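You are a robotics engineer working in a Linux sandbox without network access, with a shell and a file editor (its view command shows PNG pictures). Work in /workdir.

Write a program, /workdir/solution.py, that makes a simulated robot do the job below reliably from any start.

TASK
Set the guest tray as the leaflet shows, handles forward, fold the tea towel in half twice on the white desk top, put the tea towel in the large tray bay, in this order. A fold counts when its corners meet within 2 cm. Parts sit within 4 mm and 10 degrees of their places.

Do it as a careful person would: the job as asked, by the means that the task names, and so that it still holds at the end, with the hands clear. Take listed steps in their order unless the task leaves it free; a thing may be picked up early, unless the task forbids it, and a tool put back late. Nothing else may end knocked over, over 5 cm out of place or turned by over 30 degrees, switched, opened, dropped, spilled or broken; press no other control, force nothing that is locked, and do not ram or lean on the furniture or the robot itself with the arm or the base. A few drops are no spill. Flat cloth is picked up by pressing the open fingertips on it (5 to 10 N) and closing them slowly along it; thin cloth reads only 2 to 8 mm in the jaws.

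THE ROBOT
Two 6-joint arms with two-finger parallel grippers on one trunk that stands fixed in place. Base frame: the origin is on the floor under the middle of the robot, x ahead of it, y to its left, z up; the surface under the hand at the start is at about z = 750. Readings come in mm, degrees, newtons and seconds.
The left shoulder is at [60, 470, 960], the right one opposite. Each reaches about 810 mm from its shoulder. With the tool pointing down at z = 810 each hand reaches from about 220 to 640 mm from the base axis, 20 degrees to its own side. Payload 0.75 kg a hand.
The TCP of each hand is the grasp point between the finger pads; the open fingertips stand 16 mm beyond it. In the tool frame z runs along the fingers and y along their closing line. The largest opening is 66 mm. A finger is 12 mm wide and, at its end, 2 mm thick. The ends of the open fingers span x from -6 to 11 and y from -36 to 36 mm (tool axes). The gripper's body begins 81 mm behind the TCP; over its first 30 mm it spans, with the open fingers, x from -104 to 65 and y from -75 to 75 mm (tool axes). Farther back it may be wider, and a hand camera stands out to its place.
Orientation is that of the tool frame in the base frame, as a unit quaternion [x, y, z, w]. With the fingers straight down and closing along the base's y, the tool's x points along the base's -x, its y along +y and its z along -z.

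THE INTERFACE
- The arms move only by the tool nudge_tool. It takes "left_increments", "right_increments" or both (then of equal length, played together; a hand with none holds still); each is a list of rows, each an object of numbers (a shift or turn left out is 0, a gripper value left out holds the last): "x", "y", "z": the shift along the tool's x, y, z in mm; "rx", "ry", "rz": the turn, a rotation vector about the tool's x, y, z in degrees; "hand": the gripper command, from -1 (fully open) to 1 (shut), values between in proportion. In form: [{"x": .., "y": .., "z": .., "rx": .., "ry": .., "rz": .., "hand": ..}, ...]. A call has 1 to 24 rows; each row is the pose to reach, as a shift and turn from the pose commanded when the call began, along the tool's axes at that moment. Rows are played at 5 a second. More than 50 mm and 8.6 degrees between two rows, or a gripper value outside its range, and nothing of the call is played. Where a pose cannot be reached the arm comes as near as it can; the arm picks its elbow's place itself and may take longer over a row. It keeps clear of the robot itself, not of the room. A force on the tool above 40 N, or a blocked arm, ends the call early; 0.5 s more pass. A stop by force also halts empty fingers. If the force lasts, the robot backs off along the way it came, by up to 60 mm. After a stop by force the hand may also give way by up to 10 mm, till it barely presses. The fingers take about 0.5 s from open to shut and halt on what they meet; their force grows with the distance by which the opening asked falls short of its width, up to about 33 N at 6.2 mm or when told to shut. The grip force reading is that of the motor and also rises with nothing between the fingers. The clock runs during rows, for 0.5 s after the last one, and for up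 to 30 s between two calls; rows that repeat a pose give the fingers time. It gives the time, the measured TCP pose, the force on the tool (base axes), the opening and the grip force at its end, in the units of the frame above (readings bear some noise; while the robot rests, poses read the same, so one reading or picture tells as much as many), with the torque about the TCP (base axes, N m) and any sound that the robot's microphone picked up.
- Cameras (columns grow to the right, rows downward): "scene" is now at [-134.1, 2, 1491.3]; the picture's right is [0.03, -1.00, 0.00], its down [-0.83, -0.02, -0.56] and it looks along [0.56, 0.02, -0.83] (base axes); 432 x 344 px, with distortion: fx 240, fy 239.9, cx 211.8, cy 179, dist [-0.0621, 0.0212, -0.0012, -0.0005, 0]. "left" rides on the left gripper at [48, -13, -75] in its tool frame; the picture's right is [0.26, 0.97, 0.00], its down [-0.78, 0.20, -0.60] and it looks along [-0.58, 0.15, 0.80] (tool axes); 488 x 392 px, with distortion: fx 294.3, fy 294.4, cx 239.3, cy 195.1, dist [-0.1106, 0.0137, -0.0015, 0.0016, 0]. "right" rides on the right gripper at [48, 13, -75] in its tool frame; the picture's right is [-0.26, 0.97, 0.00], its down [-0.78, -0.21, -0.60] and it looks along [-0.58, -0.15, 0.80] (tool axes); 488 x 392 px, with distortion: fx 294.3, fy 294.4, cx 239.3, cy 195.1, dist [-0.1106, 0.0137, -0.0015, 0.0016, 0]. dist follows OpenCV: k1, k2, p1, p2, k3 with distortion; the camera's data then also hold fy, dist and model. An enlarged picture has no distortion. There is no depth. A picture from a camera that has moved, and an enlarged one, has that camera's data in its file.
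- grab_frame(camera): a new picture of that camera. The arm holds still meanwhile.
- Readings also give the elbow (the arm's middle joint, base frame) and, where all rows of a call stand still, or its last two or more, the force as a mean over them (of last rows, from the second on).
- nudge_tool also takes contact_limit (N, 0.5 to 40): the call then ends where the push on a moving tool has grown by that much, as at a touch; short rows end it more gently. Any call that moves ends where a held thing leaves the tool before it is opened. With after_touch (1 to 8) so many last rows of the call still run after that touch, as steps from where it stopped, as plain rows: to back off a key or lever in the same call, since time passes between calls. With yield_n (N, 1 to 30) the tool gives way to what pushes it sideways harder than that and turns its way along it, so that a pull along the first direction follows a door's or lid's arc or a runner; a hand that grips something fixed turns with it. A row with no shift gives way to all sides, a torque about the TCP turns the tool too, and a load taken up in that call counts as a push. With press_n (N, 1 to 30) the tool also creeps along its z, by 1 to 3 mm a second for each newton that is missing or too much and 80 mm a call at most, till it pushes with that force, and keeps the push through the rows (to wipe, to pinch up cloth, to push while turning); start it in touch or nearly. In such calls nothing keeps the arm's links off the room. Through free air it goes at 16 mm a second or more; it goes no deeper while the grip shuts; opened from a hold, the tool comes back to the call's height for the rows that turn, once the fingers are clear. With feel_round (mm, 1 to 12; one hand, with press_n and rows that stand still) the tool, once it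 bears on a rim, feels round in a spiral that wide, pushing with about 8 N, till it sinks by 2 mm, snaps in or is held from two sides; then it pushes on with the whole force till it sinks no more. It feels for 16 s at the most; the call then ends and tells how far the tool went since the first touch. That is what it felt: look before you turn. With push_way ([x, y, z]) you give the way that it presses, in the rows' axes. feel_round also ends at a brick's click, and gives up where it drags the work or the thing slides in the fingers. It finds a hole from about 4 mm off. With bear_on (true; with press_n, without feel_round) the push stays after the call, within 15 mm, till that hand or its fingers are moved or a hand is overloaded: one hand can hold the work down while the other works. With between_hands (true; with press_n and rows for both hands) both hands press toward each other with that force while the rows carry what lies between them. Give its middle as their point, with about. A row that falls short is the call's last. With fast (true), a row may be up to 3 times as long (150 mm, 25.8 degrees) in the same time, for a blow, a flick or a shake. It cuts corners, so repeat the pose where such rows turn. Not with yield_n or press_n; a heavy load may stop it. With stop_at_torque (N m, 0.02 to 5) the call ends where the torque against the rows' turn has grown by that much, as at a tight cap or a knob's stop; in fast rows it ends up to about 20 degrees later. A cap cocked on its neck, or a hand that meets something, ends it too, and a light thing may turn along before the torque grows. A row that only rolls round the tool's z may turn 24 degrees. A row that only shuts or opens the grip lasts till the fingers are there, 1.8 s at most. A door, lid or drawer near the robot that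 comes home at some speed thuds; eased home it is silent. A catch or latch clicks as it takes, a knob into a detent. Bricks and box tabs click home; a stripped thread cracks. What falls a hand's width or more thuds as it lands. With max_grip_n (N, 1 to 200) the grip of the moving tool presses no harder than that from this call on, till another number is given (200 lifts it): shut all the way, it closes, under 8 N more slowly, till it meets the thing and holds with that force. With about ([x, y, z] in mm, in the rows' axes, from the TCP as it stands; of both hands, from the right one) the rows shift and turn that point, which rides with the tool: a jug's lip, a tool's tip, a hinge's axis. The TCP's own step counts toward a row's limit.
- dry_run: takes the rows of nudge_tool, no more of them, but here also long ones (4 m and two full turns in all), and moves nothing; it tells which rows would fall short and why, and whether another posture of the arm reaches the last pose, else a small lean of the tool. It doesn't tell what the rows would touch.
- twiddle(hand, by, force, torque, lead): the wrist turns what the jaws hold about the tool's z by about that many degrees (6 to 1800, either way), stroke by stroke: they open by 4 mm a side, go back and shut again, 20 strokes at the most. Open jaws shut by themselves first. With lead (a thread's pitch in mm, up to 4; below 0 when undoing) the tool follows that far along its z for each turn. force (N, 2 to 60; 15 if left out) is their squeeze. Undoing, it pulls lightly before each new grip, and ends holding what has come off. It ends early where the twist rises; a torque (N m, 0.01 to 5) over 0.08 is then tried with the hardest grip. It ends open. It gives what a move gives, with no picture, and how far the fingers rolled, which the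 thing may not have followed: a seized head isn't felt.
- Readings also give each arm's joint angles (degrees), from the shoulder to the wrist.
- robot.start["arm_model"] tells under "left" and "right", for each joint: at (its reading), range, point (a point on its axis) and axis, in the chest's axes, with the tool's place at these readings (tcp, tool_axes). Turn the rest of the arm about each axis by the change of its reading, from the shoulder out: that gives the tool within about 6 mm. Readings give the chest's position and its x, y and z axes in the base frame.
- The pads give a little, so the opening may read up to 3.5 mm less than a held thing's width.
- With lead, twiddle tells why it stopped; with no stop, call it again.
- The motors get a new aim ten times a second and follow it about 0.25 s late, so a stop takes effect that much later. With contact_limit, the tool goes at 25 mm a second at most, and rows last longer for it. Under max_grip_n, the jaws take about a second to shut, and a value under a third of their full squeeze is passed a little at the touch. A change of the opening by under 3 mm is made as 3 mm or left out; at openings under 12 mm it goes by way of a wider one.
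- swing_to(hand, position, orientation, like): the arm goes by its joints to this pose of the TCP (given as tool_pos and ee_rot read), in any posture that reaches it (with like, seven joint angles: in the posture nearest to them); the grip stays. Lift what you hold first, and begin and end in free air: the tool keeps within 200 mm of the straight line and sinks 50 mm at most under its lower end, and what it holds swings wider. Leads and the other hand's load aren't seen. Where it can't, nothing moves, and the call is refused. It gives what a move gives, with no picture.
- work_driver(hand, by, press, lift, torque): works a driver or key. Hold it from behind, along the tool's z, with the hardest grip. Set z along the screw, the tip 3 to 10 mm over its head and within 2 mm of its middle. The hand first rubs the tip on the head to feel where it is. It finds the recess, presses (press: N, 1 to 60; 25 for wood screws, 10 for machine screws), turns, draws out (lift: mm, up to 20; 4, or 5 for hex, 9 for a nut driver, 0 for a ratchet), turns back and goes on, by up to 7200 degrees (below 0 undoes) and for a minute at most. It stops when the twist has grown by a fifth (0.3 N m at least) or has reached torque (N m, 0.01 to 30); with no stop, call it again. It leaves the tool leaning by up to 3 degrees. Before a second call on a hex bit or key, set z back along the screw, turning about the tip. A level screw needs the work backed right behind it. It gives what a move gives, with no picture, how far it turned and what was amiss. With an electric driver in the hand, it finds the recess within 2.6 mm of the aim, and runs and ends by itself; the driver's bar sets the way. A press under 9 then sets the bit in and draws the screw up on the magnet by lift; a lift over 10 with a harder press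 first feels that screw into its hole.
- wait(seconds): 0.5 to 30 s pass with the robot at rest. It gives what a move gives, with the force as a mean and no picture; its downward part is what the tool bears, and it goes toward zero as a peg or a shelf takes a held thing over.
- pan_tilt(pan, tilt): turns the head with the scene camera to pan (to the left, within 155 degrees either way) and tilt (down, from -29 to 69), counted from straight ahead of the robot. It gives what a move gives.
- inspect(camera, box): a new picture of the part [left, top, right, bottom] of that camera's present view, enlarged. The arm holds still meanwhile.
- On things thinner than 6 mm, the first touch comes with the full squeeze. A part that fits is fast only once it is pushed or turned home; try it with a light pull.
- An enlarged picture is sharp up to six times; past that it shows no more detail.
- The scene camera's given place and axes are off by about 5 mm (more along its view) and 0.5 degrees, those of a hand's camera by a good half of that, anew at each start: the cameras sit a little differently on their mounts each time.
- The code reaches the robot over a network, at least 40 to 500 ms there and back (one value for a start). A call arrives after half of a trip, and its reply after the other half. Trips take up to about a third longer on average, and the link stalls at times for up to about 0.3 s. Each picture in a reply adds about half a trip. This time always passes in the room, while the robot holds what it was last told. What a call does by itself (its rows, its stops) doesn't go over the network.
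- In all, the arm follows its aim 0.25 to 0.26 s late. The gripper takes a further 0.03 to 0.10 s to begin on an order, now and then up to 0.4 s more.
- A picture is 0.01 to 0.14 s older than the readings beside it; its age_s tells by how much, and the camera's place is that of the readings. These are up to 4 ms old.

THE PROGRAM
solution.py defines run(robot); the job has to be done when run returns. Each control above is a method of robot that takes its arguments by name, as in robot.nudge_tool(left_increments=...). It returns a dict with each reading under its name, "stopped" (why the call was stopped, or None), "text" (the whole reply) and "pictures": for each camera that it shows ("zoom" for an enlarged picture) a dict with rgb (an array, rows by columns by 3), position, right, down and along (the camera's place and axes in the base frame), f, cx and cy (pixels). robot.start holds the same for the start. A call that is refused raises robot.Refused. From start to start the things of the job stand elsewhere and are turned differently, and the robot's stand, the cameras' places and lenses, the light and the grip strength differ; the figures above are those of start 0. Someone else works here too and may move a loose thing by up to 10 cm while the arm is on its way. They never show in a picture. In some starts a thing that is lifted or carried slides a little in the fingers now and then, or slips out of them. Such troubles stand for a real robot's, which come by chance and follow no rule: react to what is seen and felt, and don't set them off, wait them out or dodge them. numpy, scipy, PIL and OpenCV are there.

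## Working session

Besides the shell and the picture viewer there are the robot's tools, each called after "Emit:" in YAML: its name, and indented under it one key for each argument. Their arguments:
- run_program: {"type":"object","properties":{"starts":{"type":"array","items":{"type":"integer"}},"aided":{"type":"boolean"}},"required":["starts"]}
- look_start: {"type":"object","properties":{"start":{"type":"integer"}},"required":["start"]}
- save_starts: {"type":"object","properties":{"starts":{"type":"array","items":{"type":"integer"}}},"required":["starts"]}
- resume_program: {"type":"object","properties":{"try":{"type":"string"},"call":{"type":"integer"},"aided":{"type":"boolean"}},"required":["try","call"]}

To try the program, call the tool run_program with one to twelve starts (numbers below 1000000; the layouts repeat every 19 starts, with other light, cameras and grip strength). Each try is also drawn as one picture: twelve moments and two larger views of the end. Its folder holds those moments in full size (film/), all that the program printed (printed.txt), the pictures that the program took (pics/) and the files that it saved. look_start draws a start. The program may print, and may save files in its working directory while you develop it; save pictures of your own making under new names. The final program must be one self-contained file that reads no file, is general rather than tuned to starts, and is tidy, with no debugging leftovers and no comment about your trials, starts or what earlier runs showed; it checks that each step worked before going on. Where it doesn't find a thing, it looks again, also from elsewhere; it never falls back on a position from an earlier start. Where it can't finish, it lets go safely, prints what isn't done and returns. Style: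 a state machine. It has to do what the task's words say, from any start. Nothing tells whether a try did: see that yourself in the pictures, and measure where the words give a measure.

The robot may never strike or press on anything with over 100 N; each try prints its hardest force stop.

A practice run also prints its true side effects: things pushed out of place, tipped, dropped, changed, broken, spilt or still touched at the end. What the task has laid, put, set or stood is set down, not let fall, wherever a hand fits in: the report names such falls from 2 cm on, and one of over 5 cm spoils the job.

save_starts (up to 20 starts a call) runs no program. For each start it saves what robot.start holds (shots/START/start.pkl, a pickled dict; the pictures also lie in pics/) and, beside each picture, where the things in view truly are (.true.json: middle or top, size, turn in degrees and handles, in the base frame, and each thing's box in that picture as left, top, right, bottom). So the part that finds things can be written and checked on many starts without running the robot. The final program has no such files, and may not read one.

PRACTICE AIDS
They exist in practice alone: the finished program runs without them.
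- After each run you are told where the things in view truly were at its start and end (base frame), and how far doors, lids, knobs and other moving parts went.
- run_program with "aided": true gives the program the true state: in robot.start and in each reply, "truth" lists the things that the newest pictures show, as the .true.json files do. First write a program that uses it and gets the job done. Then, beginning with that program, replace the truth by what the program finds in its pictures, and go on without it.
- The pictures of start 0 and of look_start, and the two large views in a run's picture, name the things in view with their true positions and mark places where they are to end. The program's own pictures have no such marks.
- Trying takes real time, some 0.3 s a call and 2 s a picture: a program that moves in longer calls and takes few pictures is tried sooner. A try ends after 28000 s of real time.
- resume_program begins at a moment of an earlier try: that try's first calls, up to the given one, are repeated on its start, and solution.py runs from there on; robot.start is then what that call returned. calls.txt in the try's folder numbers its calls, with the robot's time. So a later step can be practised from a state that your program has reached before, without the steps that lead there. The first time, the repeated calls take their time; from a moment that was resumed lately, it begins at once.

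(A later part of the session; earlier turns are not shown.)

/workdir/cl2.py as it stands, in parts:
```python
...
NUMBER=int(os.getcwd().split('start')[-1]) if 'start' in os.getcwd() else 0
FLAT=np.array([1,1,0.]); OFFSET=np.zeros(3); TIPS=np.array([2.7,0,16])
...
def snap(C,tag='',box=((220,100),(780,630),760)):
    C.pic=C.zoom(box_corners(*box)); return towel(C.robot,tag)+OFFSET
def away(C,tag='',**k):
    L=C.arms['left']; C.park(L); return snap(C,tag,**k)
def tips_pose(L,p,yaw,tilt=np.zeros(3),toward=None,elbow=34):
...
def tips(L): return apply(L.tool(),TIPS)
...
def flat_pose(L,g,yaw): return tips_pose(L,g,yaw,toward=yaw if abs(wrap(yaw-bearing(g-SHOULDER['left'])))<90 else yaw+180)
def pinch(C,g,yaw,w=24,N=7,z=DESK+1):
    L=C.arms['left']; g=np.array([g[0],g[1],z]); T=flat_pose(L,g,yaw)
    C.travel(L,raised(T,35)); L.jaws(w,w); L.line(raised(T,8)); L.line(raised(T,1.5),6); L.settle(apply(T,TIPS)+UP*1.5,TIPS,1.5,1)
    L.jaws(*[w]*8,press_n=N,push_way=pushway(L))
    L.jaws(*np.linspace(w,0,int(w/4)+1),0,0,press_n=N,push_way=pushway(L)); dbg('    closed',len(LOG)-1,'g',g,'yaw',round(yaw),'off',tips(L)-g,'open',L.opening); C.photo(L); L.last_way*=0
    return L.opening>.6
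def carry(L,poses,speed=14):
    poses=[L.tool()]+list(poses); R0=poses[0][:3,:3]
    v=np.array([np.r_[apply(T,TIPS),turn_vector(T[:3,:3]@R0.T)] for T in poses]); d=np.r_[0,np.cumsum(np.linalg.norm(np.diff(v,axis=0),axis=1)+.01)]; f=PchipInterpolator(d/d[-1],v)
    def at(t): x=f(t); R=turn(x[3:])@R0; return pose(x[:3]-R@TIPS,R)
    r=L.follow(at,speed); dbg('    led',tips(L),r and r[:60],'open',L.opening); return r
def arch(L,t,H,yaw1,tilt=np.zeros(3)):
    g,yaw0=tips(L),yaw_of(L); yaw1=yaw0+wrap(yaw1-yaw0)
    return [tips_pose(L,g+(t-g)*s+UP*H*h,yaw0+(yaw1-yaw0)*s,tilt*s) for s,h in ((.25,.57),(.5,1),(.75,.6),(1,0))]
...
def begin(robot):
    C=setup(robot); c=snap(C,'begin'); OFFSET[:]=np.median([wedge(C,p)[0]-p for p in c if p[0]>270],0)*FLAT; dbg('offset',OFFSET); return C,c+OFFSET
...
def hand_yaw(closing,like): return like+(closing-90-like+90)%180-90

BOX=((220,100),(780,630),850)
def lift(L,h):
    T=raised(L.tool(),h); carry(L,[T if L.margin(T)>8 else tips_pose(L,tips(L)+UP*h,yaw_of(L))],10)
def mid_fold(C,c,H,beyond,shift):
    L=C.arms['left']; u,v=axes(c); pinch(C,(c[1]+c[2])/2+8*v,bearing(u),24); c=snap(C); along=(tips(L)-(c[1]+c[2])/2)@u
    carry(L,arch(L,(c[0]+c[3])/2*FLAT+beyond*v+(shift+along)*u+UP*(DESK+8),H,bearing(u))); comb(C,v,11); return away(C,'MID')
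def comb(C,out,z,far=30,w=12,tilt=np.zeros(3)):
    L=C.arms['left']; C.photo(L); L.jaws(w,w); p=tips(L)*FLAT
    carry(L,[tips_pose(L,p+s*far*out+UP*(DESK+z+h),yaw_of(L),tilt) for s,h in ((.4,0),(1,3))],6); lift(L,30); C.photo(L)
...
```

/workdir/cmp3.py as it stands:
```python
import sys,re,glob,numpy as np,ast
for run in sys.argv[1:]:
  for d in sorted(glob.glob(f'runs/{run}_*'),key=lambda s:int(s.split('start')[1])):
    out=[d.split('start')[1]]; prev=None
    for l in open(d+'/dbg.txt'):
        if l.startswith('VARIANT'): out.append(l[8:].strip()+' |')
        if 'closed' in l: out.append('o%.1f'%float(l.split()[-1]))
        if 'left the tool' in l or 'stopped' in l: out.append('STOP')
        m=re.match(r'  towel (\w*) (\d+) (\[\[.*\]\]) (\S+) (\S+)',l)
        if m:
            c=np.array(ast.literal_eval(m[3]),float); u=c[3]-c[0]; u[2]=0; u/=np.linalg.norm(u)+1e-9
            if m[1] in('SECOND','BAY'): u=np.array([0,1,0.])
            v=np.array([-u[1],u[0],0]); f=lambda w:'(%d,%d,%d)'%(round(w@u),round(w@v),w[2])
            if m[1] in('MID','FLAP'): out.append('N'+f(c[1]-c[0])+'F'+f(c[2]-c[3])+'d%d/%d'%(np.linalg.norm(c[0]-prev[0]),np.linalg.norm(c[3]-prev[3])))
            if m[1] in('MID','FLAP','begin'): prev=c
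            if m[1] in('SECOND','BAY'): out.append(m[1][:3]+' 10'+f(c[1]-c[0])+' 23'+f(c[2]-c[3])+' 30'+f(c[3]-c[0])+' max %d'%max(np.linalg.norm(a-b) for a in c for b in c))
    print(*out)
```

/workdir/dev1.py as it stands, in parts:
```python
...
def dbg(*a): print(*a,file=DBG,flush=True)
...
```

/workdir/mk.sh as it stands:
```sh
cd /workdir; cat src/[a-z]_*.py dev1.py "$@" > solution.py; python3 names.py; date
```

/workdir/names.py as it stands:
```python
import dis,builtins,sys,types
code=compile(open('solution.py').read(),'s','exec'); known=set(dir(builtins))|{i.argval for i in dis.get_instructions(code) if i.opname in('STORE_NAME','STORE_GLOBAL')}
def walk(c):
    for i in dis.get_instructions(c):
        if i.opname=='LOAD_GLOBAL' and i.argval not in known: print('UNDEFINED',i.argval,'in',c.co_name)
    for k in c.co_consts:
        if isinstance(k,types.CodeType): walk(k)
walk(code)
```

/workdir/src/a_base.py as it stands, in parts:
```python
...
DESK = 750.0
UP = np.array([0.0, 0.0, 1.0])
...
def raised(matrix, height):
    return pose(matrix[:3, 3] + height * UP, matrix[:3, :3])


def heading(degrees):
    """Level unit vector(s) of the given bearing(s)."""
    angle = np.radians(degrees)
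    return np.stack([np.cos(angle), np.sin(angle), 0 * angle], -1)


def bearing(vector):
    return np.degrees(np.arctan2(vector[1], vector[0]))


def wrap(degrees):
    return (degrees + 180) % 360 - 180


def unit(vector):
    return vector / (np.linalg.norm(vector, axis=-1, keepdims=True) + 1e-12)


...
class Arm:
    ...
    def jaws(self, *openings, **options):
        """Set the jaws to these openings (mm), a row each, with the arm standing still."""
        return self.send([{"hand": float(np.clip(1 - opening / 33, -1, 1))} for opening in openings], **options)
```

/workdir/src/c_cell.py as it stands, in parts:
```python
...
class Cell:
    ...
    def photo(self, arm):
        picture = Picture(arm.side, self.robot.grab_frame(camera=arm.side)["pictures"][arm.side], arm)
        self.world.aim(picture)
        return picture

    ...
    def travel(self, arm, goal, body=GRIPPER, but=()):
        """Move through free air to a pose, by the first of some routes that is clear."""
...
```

View /workdir/start0/pics/000_scene.png

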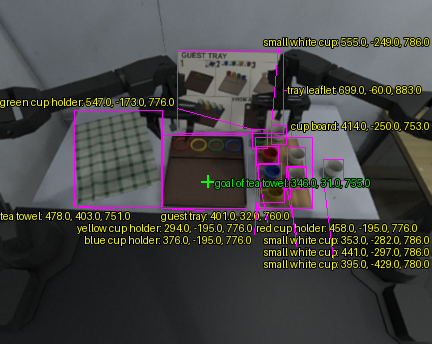

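```bash
cd /workdir && ls runs | sed 's/_start.*//' | uniq -c | tr '\n' ' '; echo; for f in e5 e6 e7 e8 e9 e10; do echo "== $f"; cut -c1-260 $f.py | grep -v MOCK | head -40; done
```

```text
      1 002       1 003       1 004       1 005       3 006      10 007       3 008       5 009       6 010      10 011      10 012       8 013      12 014      12 015      12 016      12 017      12 018      12 019 
== e5
def towel(robot):
    for t in robot.truth:
        if t['name']=='tea towel': dbg('  towel',np.array(t['own_corners']).astype(int).tolist(),t['lies_open'],t['top_z']); return np.array(t['own_corners'])
TIP=(2.7,0,16)
def snap(C):
    C.zoom(box_corners((220,150),(760,630),760)); return towel(C.robot)
def pinch(C,g,yaw,lean,w,N=7):
    L=C.arms['left']; at=(7.5 if lean>5 else 2.7,0,16); g=np.array([g[0],g[1],DESK+2])
    T=tool_pose(g,yaw,lean,at); C.travel(L,raised(T,45)); L.jaws(w,w)
    L.line(raised(T,8)); L.line(raised(T,1),6)
    down=(L.tool()[:3,:3].T@-UP).tolist()
    def st(tag): t=L.tool(); dbg(tag,len(LOG)-1,'tips',apply(t,at)-g,'roll',round(np.degrees(t[2,1]),2),'F',L.force,'open',L.opening,C.robot.clock)
    st('over'); L.jaws(*[w]*8,press_n=N,push_way=down); st('pressed')
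    L.jaws(*np.linspace(w,0,int(w/4)+1),0,0,press_n=N,push_way=down); st('closed'); C.photo(L)
    L.last_way*=0; L.line(raised(L.tool(),25),8); st('lift1'); L.line(raised(T,60),10); st('lift2'); C.photo(L); snap(C)
    return T
def main(robot):
    C=Cell(robot); L,R=C.arms['left'],C.arms['right']; W=C.world
    C.park(L); C.park(R); C.find_rings(); C.find_leaflet(); dbg('leaflet',C.leaflet[:3,3],bearing(C.leaflet[:,0]),C.last_score); C.find_things(W.holders+W.cups)
    C.calibrate(L); dbg(W.x[W.arm['left']],W.x[W.mount['left']]); dbg('CALLS',len(LOG)-1)
    for k,(w,N,s,inset) in enumerate(((40,7,.5,25),(24,7,.3,25),(60,9,.7,25))):
        c=snap(C); a=c[np.argsort(c[:,0])[:2]]; u=unit((c.mean(0)-a.mean(0))*[1,1,0])
        g=a[0]+s*(a[1]-a[0])+inset*u
        dbg('VARIANT',w,N,g)
        T=pinch(C,g,bearing(u),0,w,N)
        L.line(raised(T,4),10); L.jaws(w,w,w); L.line(raised(T,80))
    snap(C)
== e6
def main(robot):
    k=layout(robot); C=setup(robot); c=c0=away(C,'begin'); u,v=axes(c); yaw=bearing(u); dbg('VARIANT',k)
    def corner(i,j,first,height,across):
        su=1 if i in(0,1) else -1; sv=1 if i in(1,2) else -1
        c=snap(C); g=c[i]+(14*su*u+18*sv*v if first else 12*unit((c[[1,0,3,2][i] if not across else [3,2,1,0][i]]-c[i])*[1,1,0]))
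        h=pinch(C,g,yaw,24,z=DESK+2)
        su=1 if j in(0,1) else -1; sv=1 if j in(1,2) else -1
        carry(C,h,c[j]*[1,1,0]+14*su*u+10*sv*v+UP*(DESK+10),yaw,height); release(C); away(C,'after')
    def mid(height):
        h=pinch(C,(c[2]+c[3])/2-16*u,yaw,24); carry(C,h,(c[0]+c[1])/2*[1,1,0]+8*u+UP*(DESK+10),yaw,height,shots=(.35,.6,1)); release(C); away(C,'after')
    if k==2: corner(1,0,1,90,1); corner(2,3,0,70,1)
    if k==13: corner(2,3,1,90,1); corner(1,0,0,70,1)
    if k==17: mid(130)
    if k==3: mid(45)
    if k==4: corner(2,1,1,100,0); corner(3,0,0,80,0)
== e7
def main(robot):
    k=(NUMBER-13)//19-1; C=setup(robot); L=C.arms['left']; c=snap(C,'begin')
    held_len,H,bow,peak,rel,f2=[(16,100,0,.5,0,0),(16,130,60,.5,1,1),(20,120,40,.5,1,2),(12,100,40,.7,1,3),(16,150,80,.6,2,0),(20,80,50,.6,2,1)][k]
    dbg('VARIANT',held_len,H,bow,peak,rel,f2)
    def let_go(held,out,z):
        L.jaws(9,9) if rel else L.jaws(12,24,24)
        C.photo(L)
        if rel==1: straight(C,held,held[0]+30*out,held[1],6)
        if rel==2: straight(C,held,held[0]+8*UP-15*out,held[1],6); L.jaws(0,0); straight(C,held,held[0]-8*UP-5*out,held[1],6); straight(C,held,held[0]+50*out,held[1],6)
        L.line(raised(L.tool(),30),8); C.photo(L)
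    def corner(i,j):
        far=1 if i==2 else -1
        p,b=wedge(C,snap(C)[i]); along=heading(b+45*far); across=heading(b-45*far)
        held=pinch(C,p+9*along+(held_len-12)*across,bearing(across)-90)
        def target():
            c=snap(C,'target'); u=unit((c[3]-c[0])*FLAT); v=np.cross(UP,u); return c[j]*FLAT-9*far*u-(held_len-5)*v+UP*(DESK+5),u,v
        t,u,v=target(); g=held[0]; inward=-far*u*bow
        path=spline([g,g+(t-g)*.12*peak+UP*H*.3+inward*.2,g+(t-g)*peak+UP*H+inward,t-30*v+UP*50+inward*.25])
        lead(C,held,path,bearing(u),least_lean(L,t,bearing(u))); C.photo(L)
        t,u,v=target(); straight(C,held,t-8*v+UP*20,bearing(u))
        t,u,v=target(); straight(C,held,t,bearing(u),6); C.photo(L); target()
        let_go(held,v,5); return away(C,'AFTER')
    corner(2,3); c=corner(1,0)
    N,F=(c[0]+c[1])/2*FLAT,(c[2]+c[3])/2*FLAT; u=unit(F-N); v=np.cross(UP,u); yaw=bearing(u)
    def ends():
        c=snap(C,'target'); return (c[0]+c[1])/2*FLAT,(c[2]+c[3])/2*FLAT
    H2=170 if k<4 else 120
    if f2 in(0,2):
        side=-72*v if f2==0 else -25*v; held=pinch(C,F-14*u+side,yaw,30,z=DESK+3); out=-u; j=0; back=14
    else:
        w=24 if f2==1 else 50; side=-72*v; held=pinch(C,N+(8 if f2==1 else 30)*u+side,yaw+90,w,z=DESK+3,toward=yaw); out=u; j=1; back=12 if f2==1 else 25
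    g=held[0]; t=ends()[j]+side-back*out+UP*(DESK+8)
    lead(C,held,spline([g,g+(t-g)*.06+UP*H2*.25,g+(t-g)*.5+UP*H2]),held[1]); C.photo(L); snap(C)
    lead(C,held,spline([held[0],g+(t-g)*.75+UP*H2*.7,t-40*out+UP*55]),held[1]); C.photo(L)
    t=ends()[j]+side-back*out+UP*(DESK+8); straight(C,held,t,held[1]); C.photo(L); snap(C)
    L.jaws(12,12,12)
    straight(C,held,held[0]+30*out,held[1],6); L.line(raised(L.tool(),30),8); C.photo(L); c=away(C,'AFTER2'); dbg('spread',c[:,:2]-c[:,:2].mean(0))
== e8
def main(robot):
    k=(NUMBER-1)//19-1; C,c=begin(robot); L=C.arms['left']
    way,H,w,hl=[(0,90,24,20),(0,120,24,20),(0,150,24,20),(0,175,24,20),(0,120,50,44),(0,150,50,44),(1,130,24,20),(1,170,24,20),(1,210,24,20),(1,170,50,44)][k]
    dbg('VARIANT',way,H,w,hl); u,v=axes(c)
    a,b,out=((c[1]+c[2])/2,(c[0]+c[3])/2,v) if way==0 else ((c[0]+c[1])/2,(c[2]+c[3])/2,u)
    held=pinch(C,a+(hl-w/2)*out,bearing(out)+(90 if way else -90),w,toward=bearing(u)); snap(C)
    g=held[0]; t=b*FLAT-hl/2*out+UP*(DESK+6)
    path=spline([g+(t-g)*s+UP*H*h for s,h in ((0,0),(.25,.57),(.5,1),(.75,.6),(1,0))])
    for s in (.25,.5,.75,1):
        lead(C,held,lambda x:path(s-.25+.25*x),held[1]); snap(C)
    C.photo(L); L.jaws(12,24,24); L.line(raised(L.tool(),30),8); C.photo(L); c=away(C,'AFTER')
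    dbg('RESULT',way,H,w,*([c[1]-c[0],c[2]-c[3]] if way==0 else [c[0]-c[3],c[1]-c[2]]))
== e9
def main(robot):
    k=(NUMBER-1)//19-1; C,c=begin(robot); L=C.arms['left']
    H,FH,rel,w,H2,side=[(100,80,0,30,150,72),(100,100,1,44,150,72),(100,120,0,60,150,72),(120,80,1,30,200,72),(120,100,0,44,200,72),(120,120,1,60,200,72),(140,100,0,44,180,30),(140,100,1,44,110,72)][k]
    dbg('VARIANT',H,FH,rel,w,H2,side); c=fold1(C,c,H,FH,rel)
    N,F=(c[0]+c[1])/2*FLAT,(c[2]+c[3])/2*FLAT; u=unit(F-N); v=np.cross(UP,u); yaw=bearing(u)
    held=pinch(C,N+(w/2-3)*u-side*v,yaw-90,w,z=DESK+3,toward=yaw); snap(C)
    straight(C,held,held[0]+10*UP,held[1]); straight(C,held,held[0]+(260-held[0][0])*u,held[1]); c=snap(C)
    t=(c[2]+c[3])/2*FLAT-side*v-w/3*u+UP*(DESK+9); path=arch(held[0],t,H2)
    for s in (.25,.5,.75,1): lead(C,held,part(path,s-.25,s),held[1]); snap(C)
    let_go(C,held,u,0,w); c=away(C,'SECOND'); dbg('spread',c[:,:2]-c[:,:2].mean(0))
== e10
STARTS=[457,476,495,514,533,552,571,590,609,628,647,666]
def main(robot):
    k=STARTS.index(NUMBER); C,c=begin(robot); L=C.arms['left']
    V=[(150,24,0,0,8,0, 44,0,110, 5,36,40),(165,24,0,0,8,0, 44,35,110, 5,36,40),(150,24,0,0,8,1, 32,0,110, 12,44,40),(165,24,0,0,8,1, 32,35,110, 12,44,50),
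       (150,24,0,0,22,0, 44,0,40, 0,30,50),(165,24,0,0,22,0, 44,35,40, 0,30,40),(150,22,1,35,9,0, 56,0,110, 5,36,50),(165,22,1,35,9,0, 56,35,110, 5,36,40),
       (150,17,0,0,8,0, 32,0,40, 5,36,60),(165,17,0,0,8,1, 44,20,80, 5,50,40),(150,22,1,0,8,0, 44,20,110, 15,50,40),(150,24,0,30,9,0, 44,0,110, 5,36,40)][k]
    H,hl,edge,pitch,z,ironed, w2,pitch2,shallow, inset,w3,H3=V
    dbg('VARIANT',*V); c=mid_fold(C,c,H,-20,-3)
    for far in (1,-1): c=flap(C,c,far,hl,edge,pitch,z,ironed)
    c,grip,way,yaw,tray=second(C,c,w2,pitch2,shallow); to_bay(C,grip,way,yaw,tray,inset,w3,H3)
```

```bash
cd /workdir && ls runs/019_start241; cat runs/019_start241/dbg.txt | cut -c1-200 | tail -42; tail -5 runs/019_start241/calls.txt | cut -c1-200; tail -3 runs/019_start241/printed.txt
```

```text
calls.txt
dbg.txt
film
film.png
log.pkl
pics
printed.txt
solution.py
   learn 17 left 4 missed [] jump [ 1.3 -0.6  0.5] [-0.1 -0.   0.1] jit 0.3
   learn 19 left 4 missed [] jump [-0.1  0.6 -0.1] [-0.1 -0.  -0.1] jit 0.8
  towel begin 21 [[302, 592, 752], [281, 298, 751], [697, 272, 754], [713, 568, 752]] 0.99 762.0 near [ -21. -294.   -1.] far [ -16. -296.    2.]
offset [14.8 -7.8  0. ]
VARIANT 150 0 170 0 110 E 74 24 190 25
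    closed 27 g [504.3 285.2 751. ] yaw -3 off [ 2.2 -1.6  1.5] open 2.4
  towel  29 [[304, 586, 752], [284, 289, 751], [694, 264, 754], [711, 561, 752]] 0.98 760.0 near [ -20. -297.   -1.] far [ -17. -297.    2.]
    led [518.5 544.9 759.2] None open 2.3
    led [519.8 574.9 763.3] None open 12.4
    led [520.8 575.9 793.5] None open 12.4
  towel MID 38 [[300, 587, 752], [432, 405, 751], [533, 408, 754], [715, 556, 752]] 0.5 775.0 near [ 132. -182.   -1.] far [-182. -148.    2.]
   wedge [-4.   0.5 -2. ] 48 0.83554727
   hand [-2.5 -1.  -2. ] 52 0.9127794
    closed 47 g [551.4 407.1 751. ] yaw -38 off [3.  0.2 2. ] open 1.8
  towel  49 [[300, 587, 752], [432, 405, 751], [542, 417, 761], [715, 555, 752]] 0.5 776.0 near [ 132. -182.   -1.] far [-173. -138.    9.]
    led [636.4 472.  916.5] None open 1.8
  towel apex 51 [[300, 587, 752], [430, 401, 751], [622, 482, 923], [715, 556, 752]] 0.47 923.0 near [ 130. -186.   -1.] far [-93. -74. 171.]
    led [722.3 543.  769.4] None open 1.6
  towel down 53 [[306, 591, 752], [427, 399, 751], [706, 554, 776], [717, 557, 752]] 0.5 776.0 near [ 121. -192.   -1.] far [-11.  -3.  24.]
    led [745.8 565.  769. ] None open 11.7
    led [746.8 566.  802.5] None open 11.7
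  towel FLAP 60 [[306, 591, 752], [427, 399, 751], [724, 568, 757], [717, 557, 751]] 0.51 772.0 near [ 121. -192.   -1.] far [ 7. 11.  6.]
   wedge [-4. -1.  1.] 108 0.9483972
   hand [-5.5 -1.   1. ] 104 0.9754604
    closed 69 g [433.8 400.  751. ] yaw 14 off [ 0.2 -0.5  1.7] open 1.9
  towel  71 [[306, 591, 752], [426, 408, 751], [724, 568, 757], [717, 557, 751]] 0.52 769.0 near [ 120. -183.   -1.] far [ 7. 11.  6.]
    led [373.6 488.1 863. ] None open 1.8
  towel apex 73 [[306, 591, 752], [365, 496, 861], [722, 569, 756], [717, 557, 751]] 0.48 868.0 near [ 59. -95. 109.] far [ 5. 12.  5.]
    led [327.4 576.2 769.4] None open 1.9
  towel down 75 [[305, 591, 752], [318, 585, 767], [718, 574, 756], [717, 557, 751]] 0.51 774.0 near [13. -6. 15.] far [ 1. 17.  5.]
    led [309.1 601.  764.7] None open 11.9
    led [308.1 600.3 795.4] None open 11.9
  towel FLAP 82 [[305, 592, 751], [318, 593, 759], [718, 574, 756], [717, 557, 751]] 0.52 767.0 near [13.  1.  8.] far [ 1. 17.  5.]
    closed 88 g [330.9 510.1 753. ] yaw -95 off [-4.5  0.8  0.1] open 2.4
  towel  90 [[306, 590, 751], [319, 592, 759], [718, 574, 756], [717, 557, 751]] 0.51 767.0 near [13.  2.  8.] far [ 1. 17.  5.]
    led [348.5 508.5 780.4] stopped in row 4 (left hand): the held thing left the tool;  open 0.0
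  towel hang 92 [[306, 592, 751], [319, 593, 759], [718, 574, 756], [717, 557, 751]] 0.52 767.0 near [13.  1.  8.] far [ 1. 17.  5.]
    led [714.3 483.  771.1] None open 0.0
  towel down 95 [[306, 592, 751], [319, 593, 759], [718, 574, 756], [717, 557, 751]] 0.52 767.0 near [13.  1.  8.] far [ 1. 17.  5.]
    led [745.6 480.9 774.5] None open 15.9
    led [746.  480.9 804.5] None open 15.9
  towel SECOND 102 [[306, 592, 751], [319, 593, 759], [718, 574, 756], [717, 557, 751]] 0.52 767.0 near [13.  1.  8.] far [ 1. 17.  5.]
98 177.1 s nudge_tool
99 178.9 s nudge_tool
100 179.0 s grab_frame
101 184.0 s nudge_tool
102 184.4 s inspect
real 520 cpu 5
```

```bash
cd /workdir && cat > cl4.py <<'E'
def flap3(C,c,far,H,aim_uv,z=20,hl=22,d=0):
    L=C.arms['left']; i,j=(2,3) if far>0 else (1,0); w=hl+2; u=unit((c[3]-c[0])*FLAT); v=np.cross(UP,u)
    for attempt in range(3):
        p,b=wedge(C,c[i]); dbg('   wedge',p-c[i],b,C.score); turned=45*far*(d>0); way=b-turned; yaw0=hand_yaw(way,-30*far)
        C.travel(L,raised(flat_pose(L,p+10*heading(b)+22*heading(yaw0+180),yaw0),55)); L.jaws(40,40); C.pic=C.photo(L); p2,b2=wedge(C,p,12); dbg('   hand',p2-c[i],b2,C.score)
        if C.score>.7: p,b=p2,b2
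        way=b-turned; yaw0=hand_yaw(way,yaw0); out=v if d else heading(bearing(v)-40*far); yaw1=yaw0+wrap(bearing(out)-way)
        if pinch(C,p+(hl-w/2)*heading(way)+d*heading(way+90*far),yaw0,w):
            aim=lambda c:c[j]*FLAT+aim_uv[0]*far*u+aim_uv[1]*v+UP*(DESK+z)
            c=snap(C); path=arch(L,aim(c),H,yaw1)
            if not carry(L,path[:2]):
                c2=snap(C,'apex'); path[2][:3,3]+=(c2[j]-c[j])*FLAT*.5
                if not carry(L,[path[2],tips_pose(L,aim(c2),yaw1)]): break
        L.jaws(w,w); lift(L,30); c=away(C,'MISS'); hl+=2; w+=2
    snap(C,'down'); comb(C,out,11); return away(C,'FLAP')
def strip_axes(c): u=unit((c[3]-c[0]+c[2]-c[1])*FLAT); return u,np.cross(UP,u)
def direct2(C,c,d,w,pitch,z,high,cz,cw=16):
    L=C.arms['left']; u,v=strip_axes(c); p=(c[0]+c[1])/2*FLAT; p=p+min((c[0]-p)@u,(c[1]-p)@u)*u; yaw=bearing(u)-90
    for attempt in range(2):
        pinch(C,p+(w/2-2)*u-d*v,yaw,w,z=DESK+3); g=tips(L)*FLAT; snap(C)
        if L.opening>.6 and not carry(L,[tips_pose(L,g+UP*(DESK+60)+8*u,yaw),tips_pose(L,g+UP*(DESK+high)+25*u,yaw)],10): break
        L.jaws(w,w); lift(L,30); c=away(C,'MISS'); w+=8
    c=snap(C,'hang',BOX); short=w-6
    def aim(c):
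        F=(c[2]+c[3])/2*FLAT; a=unit(F-tips(L)*FLAT-d*v) if np.linalg.norm(F-tips(L)*FLAT)>170 else aim.a; aim.a=a
        return F-d*np.cross(UP,a)-short*a+UP*(DESK+z),a
    aim.a=u; t,a=aim(c); yaw=bearing(a)-90; g=tips(L); P=lambda p,s:tips_pose(L,p,yaw,-a*pitch*s)
    carry(L,[P(g+(t-g)*.55+UP*12,.6)],10); c=snap(C,'half',BOX); t,a=aim(c); carry(L,[P(t,1)],10); snap(C,'down',BOX)
    comb(C,a,cz,far=short+25,w=cw,tilt=-a*pitch); return away(C,'SECOND')
E
cat > e13.py <<'E'
STARTS=[203+19*k for k in range(12)]
def main(robot):
    k=STARTS.index(NUMBER); C,c=begin(robot); L=C.arms['left']
    S=[(74,36,0,30,220,16),(74,36,30,30,220,16),(74,44,0,40,220,16),(74,44,30,40,220,16),(55,36,30,20,220,16),(55,44,30,25,220,16),(55,36,15,45,220,22),(55,52,30,45,220,18),
       (35,36,30,30,220,16),(35,44,15,35,220,16),(74,30,30,25,220,16),(65,40,40,35,240,20)][k]
    H=(150,165)[k%2]; dbg('VARIANT',H,*S); c=mid_fold(C,c,H,-20,-3)
    c=flap3(C,c,1,170,(-5,-14)); c=flap3(C,c,-1,110,(0,-9))
    direct2(C,c,*S)
if os.environ.get('MOCK'):
    STATE=[np.array([[302,592,752],[281,298,751],[697,271,754],[713,568,752.]])]; N=[0]
    def towel(robot,tag=''):
        c=STATE[0]
        if tag=='MID': c[1],c[2]=(440,400,751),(560,390,751)
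        if tag=='FLAP': i=2 if c[2,1]<400 else 1; c[i]=c[3 if i==2 else 0]
        if tag=='hang': c[2:,0]=530
        return c.copy()
    def wedge(C,p,r=0): C.score=1; return p,(50 if p[0]>480 else 112)
E
sed -i "s/if m\[1\] in('SECOND','BAY'): u=np.array(\[0,1,0.\])/if m[1] in('SECOND','BAY'): u=np.array([1,0,0.]) if c[:,1].mean()>480 else np.array([0,1,0.])/" cmp3.py
sh mk.sh cl2.py cl3.py cl4.py e13.py && python3 mock.py 203 222 241 260 279 298 317 336 355 374 393 412
```

```text
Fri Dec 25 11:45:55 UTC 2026
real 1 cpu 2
203 ok 59 136
real 1 cpu 3
222 ok 59 137
real 1 cpu 4
241 ok 59 137
real 1 cpu 5
260 ok 59 138
real 1 cpu 6
279 ok 59 137
real 1 cpu 7
298 ok 59 137
real 1 cpu 8
317 ok 59 137
real 1 cpu 9
336 ok 59 138
real 1 cpu 10
355 ok 59 137
real 1 cpu 11
374 ok 59 137
real 1 cpu 12
393 ok 59 136
real 1 cpu 13
412 ok 60 139
```

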